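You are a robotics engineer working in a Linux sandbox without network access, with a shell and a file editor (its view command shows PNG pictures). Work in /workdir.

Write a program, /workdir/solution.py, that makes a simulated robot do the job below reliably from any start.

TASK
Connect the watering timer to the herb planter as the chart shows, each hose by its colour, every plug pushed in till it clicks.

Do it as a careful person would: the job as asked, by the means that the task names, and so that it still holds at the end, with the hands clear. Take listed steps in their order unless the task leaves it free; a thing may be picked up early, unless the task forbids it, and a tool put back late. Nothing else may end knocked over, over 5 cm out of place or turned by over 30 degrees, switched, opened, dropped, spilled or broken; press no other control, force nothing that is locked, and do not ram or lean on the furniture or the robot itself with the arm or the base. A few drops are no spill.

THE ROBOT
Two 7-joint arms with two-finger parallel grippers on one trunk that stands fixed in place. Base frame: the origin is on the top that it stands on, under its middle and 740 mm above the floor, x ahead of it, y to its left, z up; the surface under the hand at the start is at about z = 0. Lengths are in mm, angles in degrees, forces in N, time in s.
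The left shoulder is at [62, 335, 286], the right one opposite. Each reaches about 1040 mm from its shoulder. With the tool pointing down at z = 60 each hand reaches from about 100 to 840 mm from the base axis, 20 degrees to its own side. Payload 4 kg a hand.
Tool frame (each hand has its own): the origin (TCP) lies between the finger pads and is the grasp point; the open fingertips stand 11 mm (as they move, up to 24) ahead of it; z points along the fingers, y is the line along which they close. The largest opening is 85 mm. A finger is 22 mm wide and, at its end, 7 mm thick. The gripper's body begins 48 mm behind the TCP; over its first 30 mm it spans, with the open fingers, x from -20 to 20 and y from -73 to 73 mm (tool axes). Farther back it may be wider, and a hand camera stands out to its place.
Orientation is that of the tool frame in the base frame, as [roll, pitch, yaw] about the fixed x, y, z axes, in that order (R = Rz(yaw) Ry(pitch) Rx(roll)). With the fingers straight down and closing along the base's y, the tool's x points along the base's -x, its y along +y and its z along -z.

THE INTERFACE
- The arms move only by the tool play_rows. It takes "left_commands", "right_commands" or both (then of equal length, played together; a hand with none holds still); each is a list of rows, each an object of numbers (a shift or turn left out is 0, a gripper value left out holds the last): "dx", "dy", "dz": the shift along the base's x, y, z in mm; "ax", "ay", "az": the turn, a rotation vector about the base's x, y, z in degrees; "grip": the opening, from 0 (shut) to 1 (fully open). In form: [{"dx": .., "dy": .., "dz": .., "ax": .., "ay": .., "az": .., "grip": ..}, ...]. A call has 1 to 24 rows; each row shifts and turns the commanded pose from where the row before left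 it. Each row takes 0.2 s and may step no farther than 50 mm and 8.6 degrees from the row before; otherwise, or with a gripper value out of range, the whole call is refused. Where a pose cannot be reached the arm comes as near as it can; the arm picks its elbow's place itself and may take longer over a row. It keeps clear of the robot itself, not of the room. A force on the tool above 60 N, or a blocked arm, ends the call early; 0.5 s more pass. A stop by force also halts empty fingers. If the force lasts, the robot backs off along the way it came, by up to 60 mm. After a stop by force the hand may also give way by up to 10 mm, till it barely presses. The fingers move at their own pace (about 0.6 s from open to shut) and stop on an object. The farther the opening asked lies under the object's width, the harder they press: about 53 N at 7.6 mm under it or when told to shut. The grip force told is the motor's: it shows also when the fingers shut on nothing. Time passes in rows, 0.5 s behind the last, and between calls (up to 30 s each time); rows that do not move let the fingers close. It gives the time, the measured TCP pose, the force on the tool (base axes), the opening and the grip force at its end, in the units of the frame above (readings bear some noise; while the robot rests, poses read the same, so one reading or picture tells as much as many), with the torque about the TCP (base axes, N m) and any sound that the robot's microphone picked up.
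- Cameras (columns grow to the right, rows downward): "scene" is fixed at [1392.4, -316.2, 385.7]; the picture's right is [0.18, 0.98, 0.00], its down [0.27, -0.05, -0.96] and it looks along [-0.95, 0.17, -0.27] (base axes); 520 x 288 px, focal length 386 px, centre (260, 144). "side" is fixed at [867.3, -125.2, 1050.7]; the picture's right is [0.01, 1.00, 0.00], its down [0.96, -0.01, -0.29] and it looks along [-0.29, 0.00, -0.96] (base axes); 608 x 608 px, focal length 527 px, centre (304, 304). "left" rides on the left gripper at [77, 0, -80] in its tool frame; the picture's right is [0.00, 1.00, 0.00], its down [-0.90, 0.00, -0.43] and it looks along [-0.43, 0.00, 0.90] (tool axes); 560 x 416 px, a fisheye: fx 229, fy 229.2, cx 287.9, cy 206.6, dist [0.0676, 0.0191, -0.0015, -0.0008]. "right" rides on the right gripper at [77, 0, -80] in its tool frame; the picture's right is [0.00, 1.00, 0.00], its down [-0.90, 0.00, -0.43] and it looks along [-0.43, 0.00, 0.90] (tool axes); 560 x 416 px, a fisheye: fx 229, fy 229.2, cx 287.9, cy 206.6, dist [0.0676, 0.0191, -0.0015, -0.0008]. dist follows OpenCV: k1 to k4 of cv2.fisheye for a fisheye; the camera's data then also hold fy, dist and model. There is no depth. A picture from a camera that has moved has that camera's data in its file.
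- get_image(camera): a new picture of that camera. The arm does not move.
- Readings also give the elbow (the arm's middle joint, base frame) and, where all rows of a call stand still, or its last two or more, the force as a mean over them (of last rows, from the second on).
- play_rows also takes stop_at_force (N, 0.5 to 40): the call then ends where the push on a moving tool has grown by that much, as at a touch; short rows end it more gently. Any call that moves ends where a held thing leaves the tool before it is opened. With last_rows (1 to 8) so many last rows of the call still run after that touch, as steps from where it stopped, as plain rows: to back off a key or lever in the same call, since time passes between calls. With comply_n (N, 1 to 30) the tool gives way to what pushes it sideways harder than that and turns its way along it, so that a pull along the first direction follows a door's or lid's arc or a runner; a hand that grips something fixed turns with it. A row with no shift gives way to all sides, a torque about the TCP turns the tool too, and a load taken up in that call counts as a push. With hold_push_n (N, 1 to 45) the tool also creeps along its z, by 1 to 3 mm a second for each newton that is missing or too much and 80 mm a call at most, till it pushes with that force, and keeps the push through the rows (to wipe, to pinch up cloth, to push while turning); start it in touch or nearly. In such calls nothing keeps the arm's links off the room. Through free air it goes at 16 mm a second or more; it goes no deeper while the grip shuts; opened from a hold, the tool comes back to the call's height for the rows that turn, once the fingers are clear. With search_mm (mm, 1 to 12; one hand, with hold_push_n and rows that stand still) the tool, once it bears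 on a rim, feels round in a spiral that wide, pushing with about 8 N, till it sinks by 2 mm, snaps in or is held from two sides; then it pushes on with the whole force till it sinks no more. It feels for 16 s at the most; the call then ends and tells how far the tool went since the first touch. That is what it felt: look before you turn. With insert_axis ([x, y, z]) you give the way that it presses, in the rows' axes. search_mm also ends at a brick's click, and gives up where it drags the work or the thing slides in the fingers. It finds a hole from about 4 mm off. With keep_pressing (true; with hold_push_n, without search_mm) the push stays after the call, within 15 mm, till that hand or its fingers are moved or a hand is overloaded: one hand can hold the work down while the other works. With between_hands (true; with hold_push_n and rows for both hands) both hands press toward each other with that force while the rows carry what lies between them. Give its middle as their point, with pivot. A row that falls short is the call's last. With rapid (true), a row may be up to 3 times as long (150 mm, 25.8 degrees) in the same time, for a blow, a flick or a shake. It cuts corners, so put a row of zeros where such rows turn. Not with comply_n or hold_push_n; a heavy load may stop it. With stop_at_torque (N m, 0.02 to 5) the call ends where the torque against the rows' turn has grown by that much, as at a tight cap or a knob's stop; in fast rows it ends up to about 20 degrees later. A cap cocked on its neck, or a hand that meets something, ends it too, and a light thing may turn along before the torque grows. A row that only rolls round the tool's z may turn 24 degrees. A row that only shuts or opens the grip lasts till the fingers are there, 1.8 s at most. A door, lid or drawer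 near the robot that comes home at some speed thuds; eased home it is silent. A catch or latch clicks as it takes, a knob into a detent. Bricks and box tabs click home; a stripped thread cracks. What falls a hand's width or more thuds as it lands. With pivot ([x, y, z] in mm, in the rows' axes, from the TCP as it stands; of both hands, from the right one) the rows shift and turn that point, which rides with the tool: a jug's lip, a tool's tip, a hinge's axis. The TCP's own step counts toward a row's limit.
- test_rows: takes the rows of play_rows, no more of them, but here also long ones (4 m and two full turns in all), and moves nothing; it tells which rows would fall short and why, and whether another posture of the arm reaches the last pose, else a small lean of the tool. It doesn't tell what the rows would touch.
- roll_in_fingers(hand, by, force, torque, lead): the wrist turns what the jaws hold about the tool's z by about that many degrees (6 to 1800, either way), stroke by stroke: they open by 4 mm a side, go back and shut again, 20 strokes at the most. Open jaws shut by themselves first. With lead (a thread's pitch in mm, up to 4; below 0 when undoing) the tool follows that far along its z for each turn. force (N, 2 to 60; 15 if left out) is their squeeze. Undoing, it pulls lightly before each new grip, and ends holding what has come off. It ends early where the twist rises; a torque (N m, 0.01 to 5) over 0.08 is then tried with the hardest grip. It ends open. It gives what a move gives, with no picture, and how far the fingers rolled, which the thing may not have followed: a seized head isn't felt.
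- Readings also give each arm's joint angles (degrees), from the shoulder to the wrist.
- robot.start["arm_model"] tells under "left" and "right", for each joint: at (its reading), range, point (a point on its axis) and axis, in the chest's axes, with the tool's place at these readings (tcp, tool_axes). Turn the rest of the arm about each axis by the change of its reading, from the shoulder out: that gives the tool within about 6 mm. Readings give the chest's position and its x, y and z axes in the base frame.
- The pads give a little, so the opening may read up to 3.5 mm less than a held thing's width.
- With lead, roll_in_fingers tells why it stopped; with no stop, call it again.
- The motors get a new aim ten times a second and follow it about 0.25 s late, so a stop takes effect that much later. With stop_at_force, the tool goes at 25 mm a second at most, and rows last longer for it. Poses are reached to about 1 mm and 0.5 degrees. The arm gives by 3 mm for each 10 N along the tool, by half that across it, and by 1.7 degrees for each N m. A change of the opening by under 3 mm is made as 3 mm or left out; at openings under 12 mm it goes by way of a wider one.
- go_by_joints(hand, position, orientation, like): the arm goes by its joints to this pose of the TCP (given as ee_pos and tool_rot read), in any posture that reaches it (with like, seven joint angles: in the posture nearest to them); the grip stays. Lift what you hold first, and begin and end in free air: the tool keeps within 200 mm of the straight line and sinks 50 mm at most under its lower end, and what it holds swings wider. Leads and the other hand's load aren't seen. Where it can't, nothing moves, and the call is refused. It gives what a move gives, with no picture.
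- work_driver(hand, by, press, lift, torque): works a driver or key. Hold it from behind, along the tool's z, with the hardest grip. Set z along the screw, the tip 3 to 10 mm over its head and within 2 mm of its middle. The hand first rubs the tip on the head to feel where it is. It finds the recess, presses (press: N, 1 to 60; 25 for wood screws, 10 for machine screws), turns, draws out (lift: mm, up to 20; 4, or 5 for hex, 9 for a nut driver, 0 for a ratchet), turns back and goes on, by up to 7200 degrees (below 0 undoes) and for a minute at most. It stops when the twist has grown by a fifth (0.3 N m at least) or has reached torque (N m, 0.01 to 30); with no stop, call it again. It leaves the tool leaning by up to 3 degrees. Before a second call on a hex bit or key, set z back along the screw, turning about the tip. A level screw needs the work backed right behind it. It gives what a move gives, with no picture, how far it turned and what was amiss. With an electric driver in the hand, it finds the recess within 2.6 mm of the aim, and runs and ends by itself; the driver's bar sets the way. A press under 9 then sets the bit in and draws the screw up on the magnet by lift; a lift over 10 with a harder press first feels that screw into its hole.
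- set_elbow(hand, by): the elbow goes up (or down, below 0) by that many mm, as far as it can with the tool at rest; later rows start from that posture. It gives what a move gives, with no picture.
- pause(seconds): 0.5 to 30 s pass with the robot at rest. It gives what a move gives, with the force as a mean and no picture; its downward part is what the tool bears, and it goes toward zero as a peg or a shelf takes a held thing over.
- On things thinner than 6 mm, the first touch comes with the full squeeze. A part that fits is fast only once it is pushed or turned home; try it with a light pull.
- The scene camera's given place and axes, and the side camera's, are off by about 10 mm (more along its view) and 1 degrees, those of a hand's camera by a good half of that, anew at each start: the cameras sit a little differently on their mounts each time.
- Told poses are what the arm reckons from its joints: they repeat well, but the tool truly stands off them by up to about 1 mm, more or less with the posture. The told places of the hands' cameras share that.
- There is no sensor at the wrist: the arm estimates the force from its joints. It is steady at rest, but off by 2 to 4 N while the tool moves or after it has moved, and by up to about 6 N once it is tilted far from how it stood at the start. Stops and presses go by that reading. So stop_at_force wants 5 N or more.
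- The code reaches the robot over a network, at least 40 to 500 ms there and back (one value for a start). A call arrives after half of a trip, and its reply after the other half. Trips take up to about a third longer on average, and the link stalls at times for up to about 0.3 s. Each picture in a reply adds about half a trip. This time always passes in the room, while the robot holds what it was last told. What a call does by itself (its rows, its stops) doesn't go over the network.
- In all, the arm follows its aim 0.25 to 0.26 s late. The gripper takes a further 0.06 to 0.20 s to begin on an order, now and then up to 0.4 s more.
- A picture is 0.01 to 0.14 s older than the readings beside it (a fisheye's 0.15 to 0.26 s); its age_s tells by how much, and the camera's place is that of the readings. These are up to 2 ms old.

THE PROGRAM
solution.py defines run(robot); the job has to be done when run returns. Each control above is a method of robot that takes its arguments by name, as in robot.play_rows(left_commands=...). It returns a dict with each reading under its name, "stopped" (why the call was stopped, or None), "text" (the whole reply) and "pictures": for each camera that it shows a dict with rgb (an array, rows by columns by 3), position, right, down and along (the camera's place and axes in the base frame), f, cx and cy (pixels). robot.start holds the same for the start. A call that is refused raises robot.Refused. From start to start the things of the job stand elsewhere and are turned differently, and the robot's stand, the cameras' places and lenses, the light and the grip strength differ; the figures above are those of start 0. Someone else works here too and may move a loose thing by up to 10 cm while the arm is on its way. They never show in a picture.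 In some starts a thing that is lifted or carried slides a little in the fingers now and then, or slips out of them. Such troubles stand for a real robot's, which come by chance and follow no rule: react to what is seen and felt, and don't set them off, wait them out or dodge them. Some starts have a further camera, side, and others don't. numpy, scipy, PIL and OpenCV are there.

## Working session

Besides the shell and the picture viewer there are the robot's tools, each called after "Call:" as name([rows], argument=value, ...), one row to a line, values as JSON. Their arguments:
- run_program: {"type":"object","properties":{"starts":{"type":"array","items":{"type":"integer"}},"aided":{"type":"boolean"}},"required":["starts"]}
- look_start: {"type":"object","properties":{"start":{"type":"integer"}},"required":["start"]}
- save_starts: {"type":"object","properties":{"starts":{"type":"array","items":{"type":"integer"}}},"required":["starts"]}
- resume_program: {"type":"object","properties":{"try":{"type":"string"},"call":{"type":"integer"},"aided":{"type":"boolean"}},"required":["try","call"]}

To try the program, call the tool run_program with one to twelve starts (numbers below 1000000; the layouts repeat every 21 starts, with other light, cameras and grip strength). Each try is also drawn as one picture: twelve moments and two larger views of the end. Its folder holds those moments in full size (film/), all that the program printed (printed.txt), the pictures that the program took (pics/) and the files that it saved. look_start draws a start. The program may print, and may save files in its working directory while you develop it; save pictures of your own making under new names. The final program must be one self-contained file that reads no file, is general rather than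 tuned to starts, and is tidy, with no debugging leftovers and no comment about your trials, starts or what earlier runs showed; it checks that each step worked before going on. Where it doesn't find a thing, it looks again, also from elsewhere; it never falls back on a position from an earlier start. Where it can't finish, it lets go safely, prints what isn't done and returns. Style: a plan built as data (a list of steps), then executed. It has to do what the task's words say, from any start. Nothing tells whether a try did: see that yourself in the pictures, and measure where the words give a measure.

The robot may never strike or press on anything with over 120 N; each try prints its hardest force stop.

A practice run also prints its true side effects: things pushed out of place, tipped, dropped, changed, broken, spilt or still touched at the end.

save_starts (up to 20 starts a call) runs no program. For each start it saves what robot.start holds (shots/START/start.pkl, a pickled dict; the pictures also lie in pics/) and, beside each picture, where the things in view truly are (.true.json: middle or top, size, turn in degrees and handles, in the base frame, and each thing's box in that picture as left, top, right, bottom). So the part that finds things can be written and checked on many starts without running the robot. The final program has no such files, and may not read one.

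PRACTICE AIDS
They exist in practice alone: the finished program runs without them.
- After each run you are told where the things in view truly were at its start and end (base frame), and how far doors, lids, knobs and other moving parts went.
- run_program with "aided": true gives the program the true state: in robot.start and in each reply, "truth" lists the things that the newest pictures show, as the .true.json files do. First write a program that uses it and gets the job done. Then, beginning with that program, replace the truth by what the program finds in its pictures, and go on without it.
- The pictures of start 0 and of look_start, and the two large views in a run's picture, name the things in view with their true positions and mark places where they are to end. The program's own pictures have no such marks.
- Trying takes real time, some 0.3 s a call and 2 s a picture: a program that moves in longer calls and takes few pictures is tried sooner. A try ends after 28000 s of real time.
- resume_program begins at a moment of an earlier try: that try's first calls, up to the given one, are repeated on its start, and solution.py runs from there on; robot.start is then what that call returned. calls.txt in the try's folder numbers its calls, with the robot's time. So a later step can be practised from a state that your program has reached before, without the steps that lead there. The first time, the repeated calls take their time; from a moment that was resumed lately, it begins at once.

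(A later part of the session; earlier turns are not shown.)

```bash
cd /workdir; cat runs/009*/printed.txt | cut -c1-160
```

```text
shut [633.8, -276.8, 26.2] [-180.0, 15.1, 130.2] F [-0.3, -1.1, 1.0] T [-0.03, 0.12, 0.05] gap 16.1 52.3 None {'left_mean force': [-1.68, -0.01, -1.52], 'right_
yellow depth -3.3 eu 0.8 ez 0.3 pitch -0.1 yaw -0.2 roll -0.0 Fn 0.0 Fu 0.0 Fz 0.0 None 
yellow depth 0.3 eu -0.1 ez -0.2 pitch 0.3 yaw 0.2 roll 0.4 Fn -1.1 Fu -0.8 Fz -0.8 None 
yellow depth 3.1 eu 0.1 ez 0.0 pitch -0.2 yaw 0.2 roll 0.1 Fn 0.4 Fu 0.8 Fz 0.0 None 
yellow depth 4.7 eu -0.0 ez -0.0 pitch 0.1 yaw -0.2 roll -0.1 Fn 4.3 Fu 1.8 Fz 0.3 None [([529.0, -249.0, 45.0], 135.0, 90)]
yellow depth 6.6 eu 0.1 ez -0.0 pitch 0.0 yaw -0.3 roll -0.1 Fn 5.9 Fu 1.3 Fz 0.8 None 
yellow depth 8.3 eu 0.1 ez -0.1 pitch 0.3 yaw -0.1 roll 0.2 Fn 7.1 Fu 1.5 Fz -0.9 None 
yellow depth 8.9 eu 0.1 ez 0.1 pitch -0.2 yaw 0.0 roll -0.0 Fn 11.3 Fu 3.1 Fz -1.2 None [([526.0, -252.0, 45.0], 135.0, 90)]
yellow depth 9.4 eu -0.0 ez 0.1 pitch 0.0 yaw -0.1 roll 0.3 Fn 14.1 Fu 2.7 Fz -0.3 None 
yellow depth 10.6 eu 0.0 ez -0.0 pitch 0.0 yaw -0.1 roll -0.1 Fn 16.8 Fu 2.0 Fz -0.9 None 
yellow depth 10.7 eu -0.0 ez 0.0 pitch -0.2 yaw -0.3 roll -0.1 Fn 21.7 Fu 1.8 Fz -3.1 None [([525.0, -253.0, 45.0], 135.0, 90)]
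yellow depth 13.8 eu -0.0 ez 0.1 pitch 0.0 yaw 0.0 roll 0.2 Fn 22.8 Fu 3.3 Fz -3.4 snap 
[([522.0, -255.0, 45.0], 135.0, 90)]
open [532.3, -244.9, 63.0] [179.8, 15.2, 45.0] F [0.2, 0.0, 1.8] T [-0.07, 0.1, -0.09] gap 29.6 0.1 None {'left_mean force': [-1.61, -0.03, -1.38], 'right_mean 
[([522.0, -256.0, 45.0], 135.0, 90)]
shut [744.4, -197.6, 25.6] [-179.8, 8.0, 138.3] F [0.2, 1.4, 1.2] T [-0.39, 0.07, -0.08] gap 16.1 52.7 None {'left_mean force': [-1.61, -0.11, -1.34], 'right_me
blue depth -3.5 eu 0.8 ez 0.3 pitch -0.1 yaw 0.3 roll 0.0 Fn 0.0 Fu 0.0 Fz 0.0 None 
blue depth 1.1 eu -0.5 ez 0.6 pitch 0.0 yaw -0.2 roll -0.0 Fn -0.0 Fu -0.6 Fz -1.0 None 
blue depth 3.0 eu -0.1 ez -0.1 pitch -0.2 yaw -0.2 roll -0.0 Fn 2.3 Fu 0.6 Fz -1.6 None 
blue depth 4.2 eu 0.1 ez -0.1 pitch -0.2 yaw -0.0 roll 0.1 Fn 5.9 Fu 2.5 Fz -3.1 None [([572.0, -291.0, 45.0], 135.0, 90)]
blue depth 7.3 eu -0.0 ez -0.4 pitch 0.4 yaw 0.1 roll -0.0 Fn 6.7 Fu 2.1 Fz -3.8 None 
blue depth 7.8 eu 0.0 ez -0.3 pitch 0.1 yaw -0.0 roll 0.0 Fn 9.8 Fu 1.8 Fz -3.1 None 
blue depth 8.4 eu -0.0 ez 0.1 pitch -0.2 yaw -0.1 roll 0.1 Fn 13.8 Fu 1.8 Fz -2.9 None [([569.0, -294.0, 45.0], 135.0, 90)]
blue depth 8.9 eu -0.0 ez 0.1 pitch 0.2 yaw -0.1 roll 0.1 Fn 15.9 Fu 2.2 Fz -4.1 None 
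blue depth 9.6 eu 0.2 ez -0.2 pitch -0.2 yaw -0.2 roll 0.2 Fn 20.0 Fu 2.3 Fz -6.0 None 
blue depth 12.5 eu -0.0 ez 0.0 pitch 0.4 yaw 0.1 roll 0.1 Fn 19.8 Fu 2.5 Fz -8.3 snap [([565.0, -298.0, 45.0], 135.0, 91)]
[([565.0, -298.0, 45.0], 135.0, 91)]
open [574.3, -288.0, 62.6] [179.9, 8.5, 44.8] F [-0.4, 0.6, 0.1] T [-0.18, 0.11, -0.16] gap 29.6 0.0 None {'left_mean force': [-1.74, -0.14, -1.34], 'right_mean
[([565.0, -298.0, 45.0], 135.0, 91)]
shut [776.9, -341.5, 26.4] [-180.0, 3.3, 133.8] F [-0.6, -0.5, 0.5] T [0.04, -0.06, -0.08] gap 16.1 53.0 None {'left_mean force': [-1.79, -0.17, -1.36], 'right_
red depth -3.5 eu 0.4 ez 0.2 pitch 0.0 yaw -0.0 roll 0.1 Fn 0.0 Fu 0.0 Fz 0.0 None 
red depth 1.0 eu 0.2 ez 0.2 pitch -0.3 yaw 0.0 roll -0.2 Fn -0.0 Fu -1.1 Fz 1.2 None 
red depth 3.0 eu 0.7 ez -0.0 pitch 0.0 yaw 0.0 roll -0.0 Fn 2.1 Fu 0.1 Fz 1.3 None 
red depth 4.1 eu 0.6 ez -0.0 pitch -0.0 yaw -0.3 roll 0.0 Fn 5.9 Fu 0.6 Fz -1.1 None [([614.0, -333.0, 45.0], 135.0, 90)]
red depth 5.0 eu 0.9 ez 0.1 pitch 0.2 yaw -0.0 roll 0.2 Fn 9.3 Fu 1.2 Fz -2.1 None 
red depth 8.3 eu 0.8 ez -0.0 pitch 0.2 yaw 0.2 roll -0.3 Fn 8.6 Fu -0.3 Fz -3.1 None 
red depth 8.5 eu 0.7 ez -0.1 pitch 0.1 yaw -0.2 roll 0.0 Fn 12.5 Fu -0.5 Fz -3.6 None [([611.0, -336.0, 45.0], 135.0, 90)]
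red depth 8.9 eu 0.7 ez -0.2 pitch -0.1 yaw -0.2 roll -0.0 Fn 14.6 Fu -0.9 Fz -2.6 None 
red depth 9.2 eu 0.6 ez -0.1 pitch -0.1 yaw -0.3 roll 0.3 Fn 18.5 Fu 0.2 Fz -3.7 None 
red depth 9.8 eu 0.5 ez 0.0 pitch -0.1 yaw -0.0 roll 0.1 Fn 23.5 Fu -0.8 Fz -5.1 None [([610.0, -337.0, 45.0], 135.0, 90)]
red depth 10.3 eu 0.5 ez -0.0 pitch 0.2 yaw 0.2 roll -0.1 Fn 27.2 Fu 0.7 Fz -6.4 None 
red depth 14.6 eu 0.7 ez 0.0 pitch 0.3 yaw -0.0 roll 0.1 Fn 24.0 Fu 1.1 Fz -5.1 snap 
[([607.0, -341.0, 45.0], 135.0, 90)]
open [614.0, -332.8, 63.3] [-180.0, 3.3, 45.0] F [1.3, -0.7, 0.3] T [0.1, 0.39, -0.24] gap 29.6 0.1 None {'left_mean force': [-1.2, 0.26, -0.97], 'right_mean fo
[([607.0, -341.0, 45.0], 135.0, 90)]
shut [633.9, -276.6, 26.5] [180.0, 14.9, 130.2] F [-0.3, 0.0, 1.3] T [0.16, -0.2, 0.01] gap 16.1 52.0 None {'left_mean force': [0.15, 1.16, 0.59], 'right_mean f
yellow depth -3.8 eu 0.6 ez 1.0 pitch -0.4 yaw 0.2 roll 0.0 Fn 0.0 Fu 0.0 Fz 0.0 None 
yellow depth 0.5 eu 0.0 ez -0.4 pitch 0.4 yaw 0.1 roll -0.1 Fn -1.3 Fu -0.4 Fz -0.2 None 
yellow depth 3.0 eu 0.3 ez 0.2 pitch -0.4 yaw 0.1 roll 0.1 Fn 2.2 Fu 0.6 Fz 0.4 None 
yellow depth 4.3 eu -0.0 ez 0.0 pitch -0.3 yaw -0.4 roll -0.0 Fn 6.5 Fu 1.1 Fz -2.1 None [([529.0, -249.0, 45.0], 135.0, 90)]
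yellow depth 7.4 eu -0.0 ez 0.3 pitch 0.3 yaw -0.1 roll 0.2 Fn 7.4 Fu -0.3 Fz -0.9 None 
yellow depth 8.1 eu 0.2 ez 0.2 pitch 0.1 yaw 0.1 roll -0.2 Fn 10.5 Fu 0.6 Fz -2.1 None 
yellow depth 8.7 eu 0.1 ez 0.1 pitch -0.1 yaw -0.4 roll 0.1 Fn 12.4 Fu -0.2 Fz -1.6 None [([526.0, -251.0, 45.0], 135.0, 90)]
yellow depth 9.3 eu -0.0 ez 0.1 pitch 0.0 yaw 0.1 roll 0.1 Fn 14.6 Fu 0.4 Fz -3.3 None 
yellow depth 9.9 eu 0.1 ez 0.2 pitch -0.4 yaw -0.0 roll 0.1 Fn 19.0 Fu -0.1 Fz -5.3 None 
yellow depth 13.3 eu -0.1 ez 0.0 pitch 0.6 yaw -0.0 roll 0.0 Fn 17.3 Fu 0.4 Fz -6.0 snap [([523.0, -255.0, 45.0], 135.0, 91)]
[([522.0, -255.0, 45.0], 135.0, 91)]
open [533.4, -244.5, 63.1] [-179.9, 15.7, 45.0] F [0.4, -0.1, -1.2] T [0.16, 0.28, 0.0] gap 29.7 0.1 None {'left_mean force': [0.35, 1.12, 0.57], 'right_mean fo
[([522.0, -256.0, 45.0], 135.0, 91)]
shut [744.4, -197.1, 26.1] [-179.6, 8.1, 137.9] F [-0.3, 0.6, 0.5] T [0.02, -0.09, 0.05] gap 16.1 52.0 None {'left_mean force': [0.4, 1.06, 0.57], 'right_mean f
blue depth -4.0 eu -0.2 ez 0.4 pitch 0.2 yaw 0.2 roll -0.3 Fn 0.0 Fu 0.0 Fz 0.0 None 
blue depth 0.5 eu 0.1 ez 0.2 pitch -0.1 yaw -0.3 roll 0.1 Fn -1.1 Fu 0.4 Fz 0.6 None 
blue depth 2.1 eu -0.1 ez 0.2 pitch -0.4 yaw 0.1 roll 0.1 Fn 2.9 Fu -0.2 Fz -0.3 None 
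blue depth 3.1 eu -0.1 ez -0.0 pitch -0.5 yaw -0.2 roll 0.1 Fn 7.1 Fu 1.8 Fz -2.2 None [([572.0, -290.0, 45.0], 136.0, 89)]
blue depth 4.1 eu 0.1 ez -0.1 pitch 0.1 yaw 0.0 roll -0.1 Fn 11.6 Fu 2.3 Fz -2.1 None 
blue depth 7.3 eu 0.2 ez 0.0 pitch 0.5 yaw 0.1 roll 0.1 Fn 12.2 Fu 1.8 Fz -2.1 None 
blue depth 7.5 eu 0.1 ez 0.0 pitch -0.1 yaw -0.1 roll 0.2 Fn 16.4 Fu 2.3 Fz -4.2 None [([569.0, -294.0, 45.0], 136.0, 90)]
blue depth 7.9 eu -0.3 ez 0.1 pitch -0.2 yaw -0.4 roll 0.2 Fn 20.4 Fu 2.5 Fz -5.1 None 
blue depth 8.1 eu -0.2 ez 0.1 pitch -0.2 yaw 0.1 roll 0.0 Fn 23.5 Fu 2.3 Fz -6.8 None 
blue depth 9.1 eu -0.1 ez 0.2 pitch -0.1 yaw -0.3 roll -0.2 Fn 26.1 Fu 3.0 Fz -7.2 None [([568.0, -295.0, 45.0], 136.0, 90)]
blue depth 9.1 eu -0.2 ez 0.2 pitch 0.0 yaw -0.3 roll 0.0 Fn 30.1 Fu 3.8 Fz -8.2 None 
blue depth 9.2 eu -0.1 ez 0.2 pitch -0.3 yaw 0.0 roll 0.4 Fn 32.5 Fu 2.7 Fz -7.4 None 
blue depth 9.4 eu -0.2 ez 0.1 pitch 0.1 yaw -0.0 roll 0.2 Fn 33.3 Fu 1.2 Fz -7.4 None [([568.0, -295.0, 45.0], 135.0, 90)]
blue depth 9.4 eu -0.3 ez 0.1 pitch 0.1 yaw 0.2 roll 0.2 Fn 34.4 Fu -0.4 Fz -7.0 None 
blue depth 9.6 eu -0.3 ez 0.1 pitch 0.0 yaw -0.0 roll -0.0 Fn 36.1 Fu -1.6 Fz -6.7 None 
blue depth 9.8 eu -0.5 ez 0.0 pitch -0.1 yaw -0.2 roll 0.2 Fn 38.6 Fu -3.4 Fz -4.9 None [([567.0, -295.0, 45.0], 135.0, 89)]
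blue depth 15.1 eu -0.5 ez -0.3 pitch 0.5 yaw -0.1 roll -0.1 Fn 37.8 Fu -1.9 Fz -5.5 snap 
[([565.0, -298.0, 45.0], 135.0, 90)]
open [565.4, -290.3, 63.5] [-179.0, 10.0, 45.1] F [24.4, 25.7, -5.4] T [0.92, -0.46, 0.12] gap 29.7 0.1 None {'left_mean force': [0.46, 1.33, 0.92], 'right_mean
[([565.0, -298.0, 45.0], 135.0, 90)]
shut [776.1, -341.7, 25.5] [180.0, 3.0, 134.0] F [-0.1, 1.0, 0.1] T [-0.01, -0.1, -0.02] gap 16.1 51.6 None {'left_mean force': [0.43, 1.44, 0.96], 'right_mean 
red depth -3.1 eu -0.3 ez 0.3 pitch 0.1 yaw 0.3 roll -0.0 Fn 0.0 Fu 0.0 Fz 0.0 None 
red depth 0.1 eu -0.1 ez -0.3 pitch 0.2 yaw -0.2 roll 0.0 Fn -0.0 Fu 0.3 Fz 0.5 None 
red depth 2.6 eu 0.0 ez -0.1 pitch -0.3 yaw 0.1 roll 0.1 Fn 3.5 Fu 0.7 Fz -0.6 None 
red depth 3.3 eu -0.1 ez 0.0 pitch -0.7 yaw -0.3 roll 0.2 Fn 7.7 Fu 1.3 Fz -3.1 None [([614.0, -333.0, 45.0], 136.0, 89)]
red depth 4.4 eu 0.0 ez -0.2 pitch 0.1 yaw -0.1 roll -0.1 Fn 12.4 Fu 1.4 Fz -2.2 None 
red depth 4.3 eu 0.0 ez -0.1 pitch -0.2 yaw -0.2 roll -0.0 Fn 14.4 Fu 2.0 Fz -3.1 None 
red depth 7.4 eu -0.1 ez -0.1 pitch 0.2 yaw -0.2 roll 0.2 Fn 14.8 Fu 1.1 Fz -2.4 None [([611.0, -336.0, 45.0], 135.0, 90)]
red depth 7.6 eu -0.1 ez -0.2 pitch 0.2 yaw 0.1 roll -0.1 Fn 17.2 Fu 2.6 Fz -4.1 None 
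red depth 8.4 eu -0.0 ez 0.0 pitch -0.2 yaw -0.1 roll -0.0 Fn 21.6 Fu 3.5 Fz -4.1 None 
red depth 8.5 eu 0.0 ez 0.0 pitch 0.3 yaw -0.0 roll 0.3 Fn 26.4 Fu 4.3 Fz -6.5 None [([611.0, -337.0, 45.0], 135.0, 90)]
red depth 9.5 eu -0.0 ez 0.1 pitch -0.1 yaw -0.1 roll -0.0 Fn 27.8 Fu 5.0 Fz -6.5 None 
red depth 9.7 eu -0.1 ez 0.0 pitch 0.1 yaw -0.1 roll 0.0 Fn 31.5 Fu 6.1 Fz -9.1 None 
red depth 9.7 eu -0.1 ez -0.0 pitch -0.3 yaw -0.3 roll 0.2 Fn 34.9 Fu 5.6 Fz -8.7 None [([610.0, -337.0, 45.0], 136.0, 90)]
red depth 9.8 eu -0.0 ez -0.1 pitch 0.1 yaw -0.2 roll 0.1 Fn 36.6 Fu 3.9 Fz -7.6 None 
red depth 9.7 eu -0.1 ez -0.1 pitch 0.1 yaw -0.1 roll 0.2 Fn 38.8 Fu 1.8 Fz -7.3 None 
red depth 10.0 eu -0.1 ez -0.0 pitch -0.1 yaw 0.3 roll 0.1 Fn 40.1 Fu 0.8 Fz -7.7 None [([610.0, -338.0, 45.0], 135.0, 90)]
red depth 15.4 eu -0.2 ez 0.0 pitch 0.3 yaw 0.0 roll -0.2 Fn 39.8 Fu 0.8 Fz -7.3 snap 
[([607.0, -341.0, 45.0], 135.0, 90)]
open [607.4, -335.1, 61.8] [-179.2, 5.0, 45.1] F [25.6, 25.4, -6.6] T [0.44, -0.2, -0.01] gap 29.3 0.1 None {'left_mean force': [0.49, 1.35, 1.1], 'right_mean f
[([607.0, -341.0, 45.0], 135.0, 90)]
```

```bash
cd /workdir; ls; ls dev runs; cat dev/cam.py dev/mont.py dev/ba.py dev/base.py
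```

```text
dev
pics
runs
shots
solution.py
start0
dev:
a.png
b.png
ba.py
base.py
c.png
cam.py
kin.py
mont.py
tab.py

runs:
003_start0
004_start0
004_start21
005_start0
006_start0
007_start0
008_start0
009_start0
009_start21
import numpy as np, cv2, json, pickle
def axes(p): return np.array([p['right'],p['down'],p['along']],float)
def proj(p,X):
    c=(np.asarray(X,float)-np.asarray(p['position']))@axes(p).T
    if p.get('model')=='fisheye':
        r=np.hypot(c[...,0],c[...,1]); th=np.arctan2(r,c[...,2]); k=p['dist']
        d=th*(1+k[0]*th**2+k[1]*th**4+k[2]*th**6+k[3]*th**8)/np.maximum(r,1e-9)
        return np.stack([p['cx']+p['f']*c[...,0]*d,p['cy']+p['fy']*c[...,1]*d],-1)
    return np.stack([p['cx']+p['f']*c[...,0]/c[...,2],p['cy']+p['f']*c[...,1]/c[...,2]],-1)
def ray(p,uv):
    uv=np.asarray(uv,float)
    x=(uv[...,0]-p['cx'])/p['f']; y=(uv[...,1]-p['cy'])/p.get('fy',p['f'])
    if p.get('model')=='fisheye':
        d=np.hypot(x,y); th=d.copy(); k=p['dist']
        for _ in range(20): th=d/(1+k[0]*th**2+k[1]*th**4+k[2]*th**6+k[3]*th**8)
        s=np.sin(th)/np.maximum(d,1e-9); c=np.stack([x*s,y*s,np.cos(th)],-1)
    else:
        c=np.stack([x,y,np.ones_like(x)],-1); c/=np.linalg.norm(c,axis=-1,keepdims=True)
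    return c@axes(p)
def onz(p,uv,z):
    r=ray(p,uv); o=np.asarray(p['position'])
    return o+r*((z-o[2])/r[...,2])[...,None]
def tri(obs):
    A=np.zeros((3,3));b=np.zeros(3)
    for p,uv in obs:
        r=ray(p,uv); M=np.eye(3)-np.outer(r,r); A+=M; b+=M@np.asarray(p['position'])
    return np.linalg.solve(A,b)
def load(path):
    p=json.load(open(path.replace('.png','.json'))); p['rgb']=cv2.imread(path)[...,::-1].copy(); return p
def start(s): return pickle.load(open(f'/workdir/shots/{s}/start.pkl','rb'))
import sys,cv2,numpy as np,pickle
def mont(ims,cols,out,scale=1):
    h=max(i.shape[0] for i in ims); w=max(i.shape[1] for i in ims)
    rows=(len(ims)+cols-1)//cols
    M=np.zeros((rows*h,cols*w,3),np.uint8)
    for k,i in enumerate(ims):
        M[(k//cols)*h:(k//cols)*h+i.shape[0],(k%cols)*w:(k%cols)*w+i.shape[1]]=i
    if scale!=1: M=cv2.resize(M,None,fx=scale,fy=scale,interpolation=cv2.INTER_CUBIC if scale>1 else cv2.INTER_AREA)
    cv2.imwrite(out,M)
if __name__=='__main__':
    cam=sys.argv[1]; a,b=int(sys.argv[2]),int(sys.argv[3])
    ims=[]
    for s in range(a,b):
        p=pickle.load(open(f'shots/{s}/start.pkl','rb'))['pictures']
        if cam in p:
            i=p[cam]['rgb'][...,::-1].copy()
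            cv2.putText(i,str(s),(5,20),0,0.7,(0,255,255),2); ims.append(i)
    mont(ims,int(sys.argv[4]),sys.argv[5])
from cam import *
from scipy.optimize import least_squares
from scipy.spatial.transform import Rotation as Rot
np.set_printoptions(suppress=True,linewidth=200,precision=2)
UP=np.array([0,0,1.])
def sample(p,X):
    uv=proj(p,X).astype(np.float32)
    if 'f32' not in p: p['f32']=p['rgb'].astype(np.float32)
    return cv2.remap(p['f32'],uv[...,0],uv[...,1],cv2.INTER_LINEAR)
def ring(p,c,n):
    u=np.cross(UP,n); c=np.array(c,float)
    g=np.arange(-32,32.1,1.); A,B=np.meshgrid(g,g)
    im=sample(p,c+A[...,None]*u+B[...,None]*UP)
    gr=(im[...,1]-.5*im[...,0]-.5*im[...,2])/(im.mean(-1)+20)
    k=np.arange(-15,15.1); r=np.hypot(*np.meshgrid(k,k)); T=((r<10)&(r>3.5)).astype(np.float32)
    S=cv2.matchTemplate(gr.astype(np.float32),T,cv2.TM_CCOEFF_NORMED)
    j,i=np.unravel_index(S.argmax(),S.shape)
    if S.max()<.6: return None
    c=c+(i-17)*u+(j-17)*UP
    a=np.linspace(0,2*np.pi,48,endpoint=False); D=np.cos(a)[:,None]*u+np.sin(a)[:,None]*UP
    rr=np.arange(6,14.01,.25)
    for it in range(3):
        P=sample(p,c+D[:,None]*rr[None,:,None])
        inn=P[:,:5].mean(1); out=P[:,-5:].mean(1); ax=np.median(inn-out,0)
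        con=(inn-out)@ax/(ax@ax)
        w=((P-out[:,None])@ax)/((inn-out)@ax+1e-6)[:,None]
        e=rr[0]+np.clip(w,-.2,1.2).sum(1)*.25-.125
        ok=(con>.6)&(con<1.5)
        if ok.mean()<.85: return None
        M=np.c_[np.cos(a),np.sin(a),np.ones(48),np.cos(2*a),np.sin(2*a)]
        x=np.linalg.lstsq(M[ok],e[ok],rcond=None)[0]; res=(M@x-e)[ok].std()
        c=c+x[0]*u+x[1]*UP
    if res>.3: return None
    return proj(p,c),x[2],res
def corrected(p,x,use_tcp=False):
    q=dict(p); A=axes(p); pos=np.array(p['position'])
    if use_tcp:
        A0=np.array([[0,1,0],[-.9031,0,-.4295],[-.4295,0,.9031]]); A=A0@p['R'].T; pos=p['tcp']+p['R']@[77,0,-80.2]
    q['position']=pos+x[:3]@A
    B=Rot.from_rotvec(np.radians(x[3:6])).as_matrix().T@A
    q['right'],q['down'],q['along']=B
    return q
if __name__=='__main__':
  n=np.array([.707,.707,0]); u=np.array([.707,-.707,0])
  for s in (0,21):
    L=pickle.load(open(f'../runs/004_start{s}/log.pkl','rb'))
    for h,C,sp in (('right',np.array([561,-302,50.]),60),('left',np.array([318,-62,50.]),110)):
        obs=[]; S0=np.array([C+u*sp*k for k in (1,0,-1)])
        for nm,c,p in L:
            if c!=h or nm[1]=='g' and nm[2:]!='1': continue
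            for k in range(3):
                r=ring(p,S0[k],n)
                if r: obs.append((p,k,r[0],nm,r[1],r[2]))
        for ut in (False,True):
            def f(x):
                return np.concatenate([(proj(corrected(p,x,ut),x[6+3*k:9+3*k])-uv)/.3 for p,k,uv,*_ in obs]+[x[:3]/5,x[3:6]/.6])
            r=least_squares(f,np.r_[np.zeros(6),S0.ravel()])
            sd=np.sqrt(np.diag(np.linalg.inv(r.jac.T@r.jac)))
            S=r.x[6:].reshape(3,3)
            print(s,h,ut,len(obs),'rms',(r.fun[:-6]*.3).std().round(3),r.x[:6],'sd',sd[:9]); print(S.ravel(),np.linalg.norm(np.diff(S,axis=0),axis=1),np.degrees(np.arctan2(*(S[0]-S[2])[1::-1])))
        print([(o[3],o[1],round(o[4],1)) for o in obs])
import numpy as np, cv2, time, pickle
from scipy.spatial.transform import Rotation as Rot
UP=np.array([0,0,1.])
def tool(yaw,tilt=0):
    d=np.array([np.cos(np.radians(yaw)),np.sin(np.radians(yaw)),0]); t=np.radians(tilt)
    z=np.sin(t)*d-np.cos(t)*UP; x=-np.cos(t)*d-np.sin(t)*UP
    return np.column_stack([x,np.cross(z,x),z])
class B:
    def __init__(s,robot): s.r=robot; s.last=robot.start; s.log=[]
    def pose(s,h): return np.array(s.last[h+'_ee_pos']),Rot.from_euler('xyz',s.last[h+'_tool_rot'],degrees=True).as_matrix()
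    def rows(s,h,p,R=None,step=35,turn=8,grip=None):
        p0,R0=s.pose(h); dp=np.array(p,float)-p0
        rv=np.zeros(3) if R is None else Rot.from_matrix(R@R0.T).as_rotvec(degrees=True)
        n=int(max(1,np.ceil(np.linalg.norm(dp)/step),np.ceil(np.linalg.norm(rv)/turn)))
        row=dict(zip(['dx','dy','dz','ax','ay','az'],map(float,np.r_[dp,rv]/n)))
        if grip is not None: row['grip']=grip
        return [dict(row) for _ in range(n)]
    def play(s,h,rows,**k):
        for i in range(0,len(rows),24):
            s.last=s.r.play_rows(**{h+'_commands':rows[i:i+24]},**k)
            if s.last['stopped']: print('STOP',s.last['stopped']); break
        return s.last
    def go(s,h,p,R=None,step=35,grip=None,**k):
        s.play(h,s.rows(h,p,R,step=step,grip=grip),**k)
        print(h,'->',np.round(p,1),'got',s.last[h+'_ee_pos'],s.last[h+'_tool_rot'],'q',s.last[h+'_joint angles'],'F',s.last[h+'_wrist_force'],'gap',s.last[h+'_finger_gap'],'t',s.last['time_s'])
    def pic(s,c,name):
        r=s.r.get_image(camera=c); p=dict(r['pictures'][c]); 
        if c in('left','right'): p['tcp'],p['R']=s.pose(c); p['gap']=s.last[c+'_finger_gap']
        s.log.append((name,c,p)); return r
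    def save(s): pickle.dump(s.log,open('log.pkl','wb'))
def rpy(R): return [float(x) for x in Rot.from_matrix(R).as_euler('xyz',degrees=True)]
def _go(s,h,p,R=None,step=35,grip=None,still=2,**k):
    s.play(h,s.rows(h,p,R,step=step,grip=grip)+[{}]*still,**k)
    print(h,'->',np.round(p,1),'got',s.last[h+'_ee_pos'],s.last[h+'_tool_rot'],'q',s.last[h+'_joint angles'],'el',s.last[h+'_elbow'],'F',s.last[h+'_wrist_force'],'gap',s.last[h+'_finger_gap'],'t',s.last['time_s'])
B.go=_go
def _jo(s,h,p,R,like):
    s.last=s.r.go_by_joints(hand=h,position=[float(x) for x in p],orientation=rpy(R),like=like)
    print('joints',s.last['text'])
B.jo=_jo
def dirv(yaw): return np.array([np.cos(np.radians(yaw)),np.sin(np.radians(yaw)),0])
def _truth(s,col,near=None):
    r=s.r.get_image(camera='side'); s.log.append(('side','side',dict(r['pictures']['side'])))
    T=[t for t in r['truth'] if t['name']==col+' hose plug']
    if near is not None: T=sorted(T,key=lambda t:np.linalg.norm(np.array(t['centre'])-near))[:1]
    return [(t['centre'],t['yaw'],t['tilt']) for t in T]
B.truth=_truth
def _brief(s,h,tag=''):
    L=s.last; extra={k:v for k,v in L.items() if k not in s.r.start and k not in('truth','pictures') and 'allow' not in k}
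    print(tag,L[h+'_ee_pos'],L[h+'_tool_rot'],'F',L[h+'_wrist_force'],'T',L[h+'_torque'],'gap',L[h+'_finger_gap'],L[h+'_grip_force'],L['stopped'],extra)
B.brief=_brief
```

```bash
cd /workdir; cat solution.py | tail -150; cat dev/kin.py; cat dev/tab.py
```

```text
import numpy as np, cv2, time, pickle
from scipy.spatial.transform import Rotation as Rot
UP=np.array([0,0,1.])
def tool(yaw,tilt=0):
    d=np.array([np.cos(np.radians(yaw)),np.sin(np.radians(yaw)),0]); t=np.radians(tilt)
    z=np.sin(t)*d-np.cos(t)*UP; x=-np.cos(t)*d-np.sin(t)*UP
    return np.column_stack([x,np.cross(z,x),z])
class B:
    def __init__(s,robot): s.r=robot; s.last=robot.start; s.log=[]
    def pose(s,h): return np.array(s.last[h+'_ee_pos']),Rot.from_euler('xyz',s.last[h+'_tool_rot'],degrees=True).as_matrix()
    def rows(s,h,p,R=None,step=35,turn=8,grip=None):
        p0,R0=s.pose(h); dp=np.array(p,float)-p0
        rv=np.zeros(3) if R is None else Rot.from_matrix(R@R0.T).as_rotvec(degrees=True)
        n=int(max(1,np.ceil(np.linalg.norm(dp)/step),np.ceil(np.linalg.norm(rv)/turn)))
        row=dict(zip(['dx','dy','dz','ax','ay','az'],map(float,np.r_[dp,rv]/n)))
        if grip is not None: row['grip']=grip
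        return [dict(row) for _ in range(n)]
    def play(s,h,rows,**k):
        for i in range(0,len(rows),24):
            s.last=s.r.play_rows(**{h+'_commands':rows[i:i+24]},**k)
            if s.last['stopped']: print('STOP',s.last['stopped']); break
        return s.last
    def go(s,h,p,R=None,step=35,grip=None,**k):
        s.play(h,s.rows(h,p,R,step=step,grip=grip),**k)
        print(h,'->',np.round(p,1),'got',s.last[h+'_ee_pos'],s.last[h+'_tool_rot'],'q',s.last[h+'_joint angles'],'F',s.last[h+'_wrist_force'],'gap',s.last[h+'_finger_gap'],'t',s.last['time_s'])
    def pic(s,c,name):
        r=s.r.get_image(camera=c); p=dict(r['pictures'][c]); 
        if c in('left','right'): p['tcp'],p['R']=s.pose(c); p['gap']=s.last[c+'_finger_gap']
        s.log.append((name,c,p)); return r
    def save(s): pickle.dump(s.log,open('log.pkl','wb'))
def rpy(R): return [float(x) for x in Rot.from_matrix(R).as_euler('xyz',degrees=True)]
def _go(s,h,p,R=None,step=35,grip=None,still=2,**k):
    s.play(h,s.rows(h,p,R,step=step,grip=grip)+[{}]*still,**k)
    print(h,'->',np.round(p,1),'got',s.last[h+'_ee_pos'],s.last[h+'_tool_rot'],'q',s.last[h+'_joint angles'],'el',s.last[h+'_elbow'],'F',s.last[h+'_wrist_force'],'gap',s.last[h+'_finger_gap'],'t',s.last['time_s'])
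B.go=_go
def _jo(s,h,p,R,like):
    s.last=s.r.go_by_joints(hand=h,position=[float(x) for x in p],orientation=rpy(R),like=like)
    print('joints',s.last['text'])
B.jo=_jo
def dirv(yaw): return np.array([np.cos(np.radians(yaw)),np.sin(np.radians(yaw)),0])
def _truth(s,col,near=None):
    r=s.r.get_image(camera='side'); s.log.append(('side','side',dict(r['pictures']['side'])))
    T=[t for t in r['truth'] if t['name']==col+' hose plug']
    if near is not None: T=sorted(T,key=lambda t:np.linalg.norm(np.array(t['centre'])-near))[:1]
    return [(t['centre'],t['yaw'],t['tilt']) for t in T]
B.truth=_truth
def _brief(s,h,tag=''):
    L=s.last; extra={k:v for k,v in L.items() if k not in s.r.start and k not in('truth','pictures') and 'allow' not in k}
    print(tag,L[h+'_ee_pos'],L[h+'_tool_rot'],'F',L[h+'_wrist_force'],'T',L[h+'_torque'],'gap',L[h+'_finger_gap'],L[h+'_grip_force'],L['stopped'],extra)
B.brief=_brief
def run(robot):
    b=B(robot); h='right'
    n=dirv(45); u=dirv(-45)
    T=np.array([558.1,-304,45.]); P=np.array([318.3,-63.5,45.])
    b.last=robot.go_by_joints(hand='left',position=[400,250,280],orientation=rpy(tool(180)),like=[20,10,0,100,0,70,-45])
    b.last=robot.go_by_joints(hand='right',position=[600,-250,200],orientation=rpy(tool(-60)),like=[10,30,0,70,0,80,100])
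    def go(p,R=None,**k): b.play(h,b.rows(h,p,R,**k))
    def pick(c,yaw,tilt):
        d=dirv(yaw); R=tool(yaw,tilt); g=np.array(c)-d*11
        tip=g+R[:,2]*((8-1.2-11*np.sin(np.radians(tilt)))/np.cos(np.radians(tilt)))
        p=tip-R[:,2]*23.5
        go(p+UP*50,R,grip=.38)
        go(p,R,step=15)
        b.play(h,[{'grip':0}]+[{}]*2); b.brief(h,'shut'); b.pic(h,'shut%d'%tilt)
        p,R=b.pose(h)
        return R.T@(np.array(c)+d*22.5-p)
    def ins(S,tipT,tag,tilt):
        R0=tool(-135,tilt); p=S-R0@tipT
        go(b.pose(h)[0]+UP*50,step=20)
        go(p+n*40+UP*10,R0,step=20); b.pic(h,'front%d'%tilt)
        go(p+n*4,R0,step=10); b.pic(h,'near%d'%tilt)
        F0=np.array(b.last[h+'_wrist_force'])
        for i in range(18):
            p,R=b.pose(h); arm=R@tipT; e=S-(p+arm); depth=e@n; e-=depth*n
            F=np.array(b.last[h+'_wrist_force'])-F0
            w=Rot.from_matrix(R0@R.T).as_rotvec()
            print(tag,'depth %.1f eu %.1f ez %.1f'%(depth,e@u,e[2]),'pitch %.1f yaw %.1f roll %.1f'%tuple(np.degrees([w@u,w[2],w@n])),'Fn %.1f Fu %.1f Fz %.1f'%(F@n,F@u,F[2]),b.last.get('heard'),b.truth(tag,S) if i%3==0 and i else '')
            if b.last.get('heard') or F@n>44 or b.last['stopped']: break
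            a=4 if depth<4 else 3
            if depth>3: w=w-u*a/445*.8
            dp=-n*a+e*(.7 if depth<3 else .3)-np.cross(w,arm)
            b.play(h,[dict(zip(['dx','dy','dz','ax','ay','az'],map(float,np.r_[dp,np.degrees(w)]/2)))]*2)
        print(b.truth(tag,S)); b.pic(h,'in%d'%tilt)
        b.play(h,[{'grip':.35}]+[{}]*2); b.brief(h,'open')
        go(b.pose(h)[0]+UP*70+n*30,step=15); print(b.truth(tag,S))
    t=pick([644,-289,8],-50,15); ins(T-u*60,t,'yellow',15)
    c,y,_=b.truth('blue',[755,-207,8])[0]
    t=pick(c,y+90,8); ins(T,t,'blue',8)
    c,y,_=b.truth('red',[784,-350,8])[0]
    t=pick(c,y+90,3); ins(T+u*60,t,'red',3)
    b.save()
import numpy as np
from scipy.spatial.transform import Rotation as Rot
from scipy.optimize import least_squares
class Kin:
    def __init__(s,start,h):
        m=start['arm_model'][h]; s.at=np.array(m['at']); s.rng=np.array(m['range']); c=np.array(start['chest position'])
        s.pt=np.array(m['point'])+c; s.ax=np.array(m['axis']); s.ax/=np.linalg.norm(s.ax,axis=1)[:,None]
        s.tcp=np.array(m['tcp'])+c; s.R=np.array(m['tool_axes']).T
    def fk(s,q):
        R=np.eye(3); t=np.zeros(3); P=[]; A=[]
        for i in range(7):
            P.append(R@s.pt[i]+t); A.append(R@s.ax[i])
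            Q=Rot.from_rotvec(s.ax[i]*np.radians(q[i]-s.at[i])).as_matrix()
            t=R@(s.pt[i]-Q@s.pt[i])+t; R=R@Q
        return R@s.tcp+t,R@s.R,np.array(P),np.array(A)
    def ik(s,p,R,q0,w=.02):
        q0=np.array(q0,float)
        def f(q):
            a,b,P,A=s.fk(q)
            return np.r_[a-p,Rot.from_matrix(b@R.T).as_rotvec(degrees=True)*3,w*(q-q0)]
        r=least_squares(f,np.clip(q0,s.rng[:,0]+1,s.rng[:,1]-1),bounds=s.rng.T)
        return r.x,np.linalg.norm(r.fun[:6]),s.fk(r.x)[2]
import json,pickle,glob,numpy as np
for s in range(40):
    st=pickle.load(open(f'shots/{s}/start.pkl','rb'))
    th={}
    for f in glob.glob(f'shots/{s}/pics/*.true.json'):
        for t in json.load(open(f))['things']:
            th[(t['name'],tuple(t['centre']))]=t
    print(s,list(st['pictures']),'L',st['left_ee_pos'],st['left_tool_rot'],'R',st['right_ee_pos'],st['right_tool_rot'],'chest',st['chest position'])
    print('    ',[(k[0].replace(' hose plug',''),[int(x) for x in k[1]],int(t.get('yaw',0)),t.get('tilt')) for k,t in th.items() if not k[0].endswith('hose')])
```

```bash
cd /workdir; python dev/mont.py side 0 12 4 dev/a.png; python dev/mont.py scene 0 12 3 dev/b.png; ls start0/pics; ls runs/009_start0 runs/009_start0/pics | head -60
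```

```text
000_left.json
000_left.png
000_right.json
000_right.png
000_scene.json
000_scene.png
000_side.json
000_side.png
runs/009_start0:
calls.txt
film
film.png
log.pkl
pics
printed.txt
solution.py

runs/009_start0/pics:
000_left.json
000_left.png
000_right.json
000_right.png
000_scene.json
000_scene.png
000_side.json
000_side.png
008_right.json
008_right.png
012_right.json
012_right.png
015_right.json
015_right.png
019_side.json
019_side.png
024_side.json
024_side.png
029_side.json
029_side.png
031_side.json
031_side.png
032_right.json
032_right.png
036_side.json
036_side.png
037_side.json
037_side.png
042_right.json
042_right.png
046_right.json
046_right.png
049_right.json
049_right.png
053_side.json
053_side.png
058_side.json
058_side.png
063_side.json
063_side.png
064_side.json
064_side.png
065_right.json
065_right.png
069_side.json
069_side.png
070_side.json
070_side.png
075_right.json
075_right.png
```

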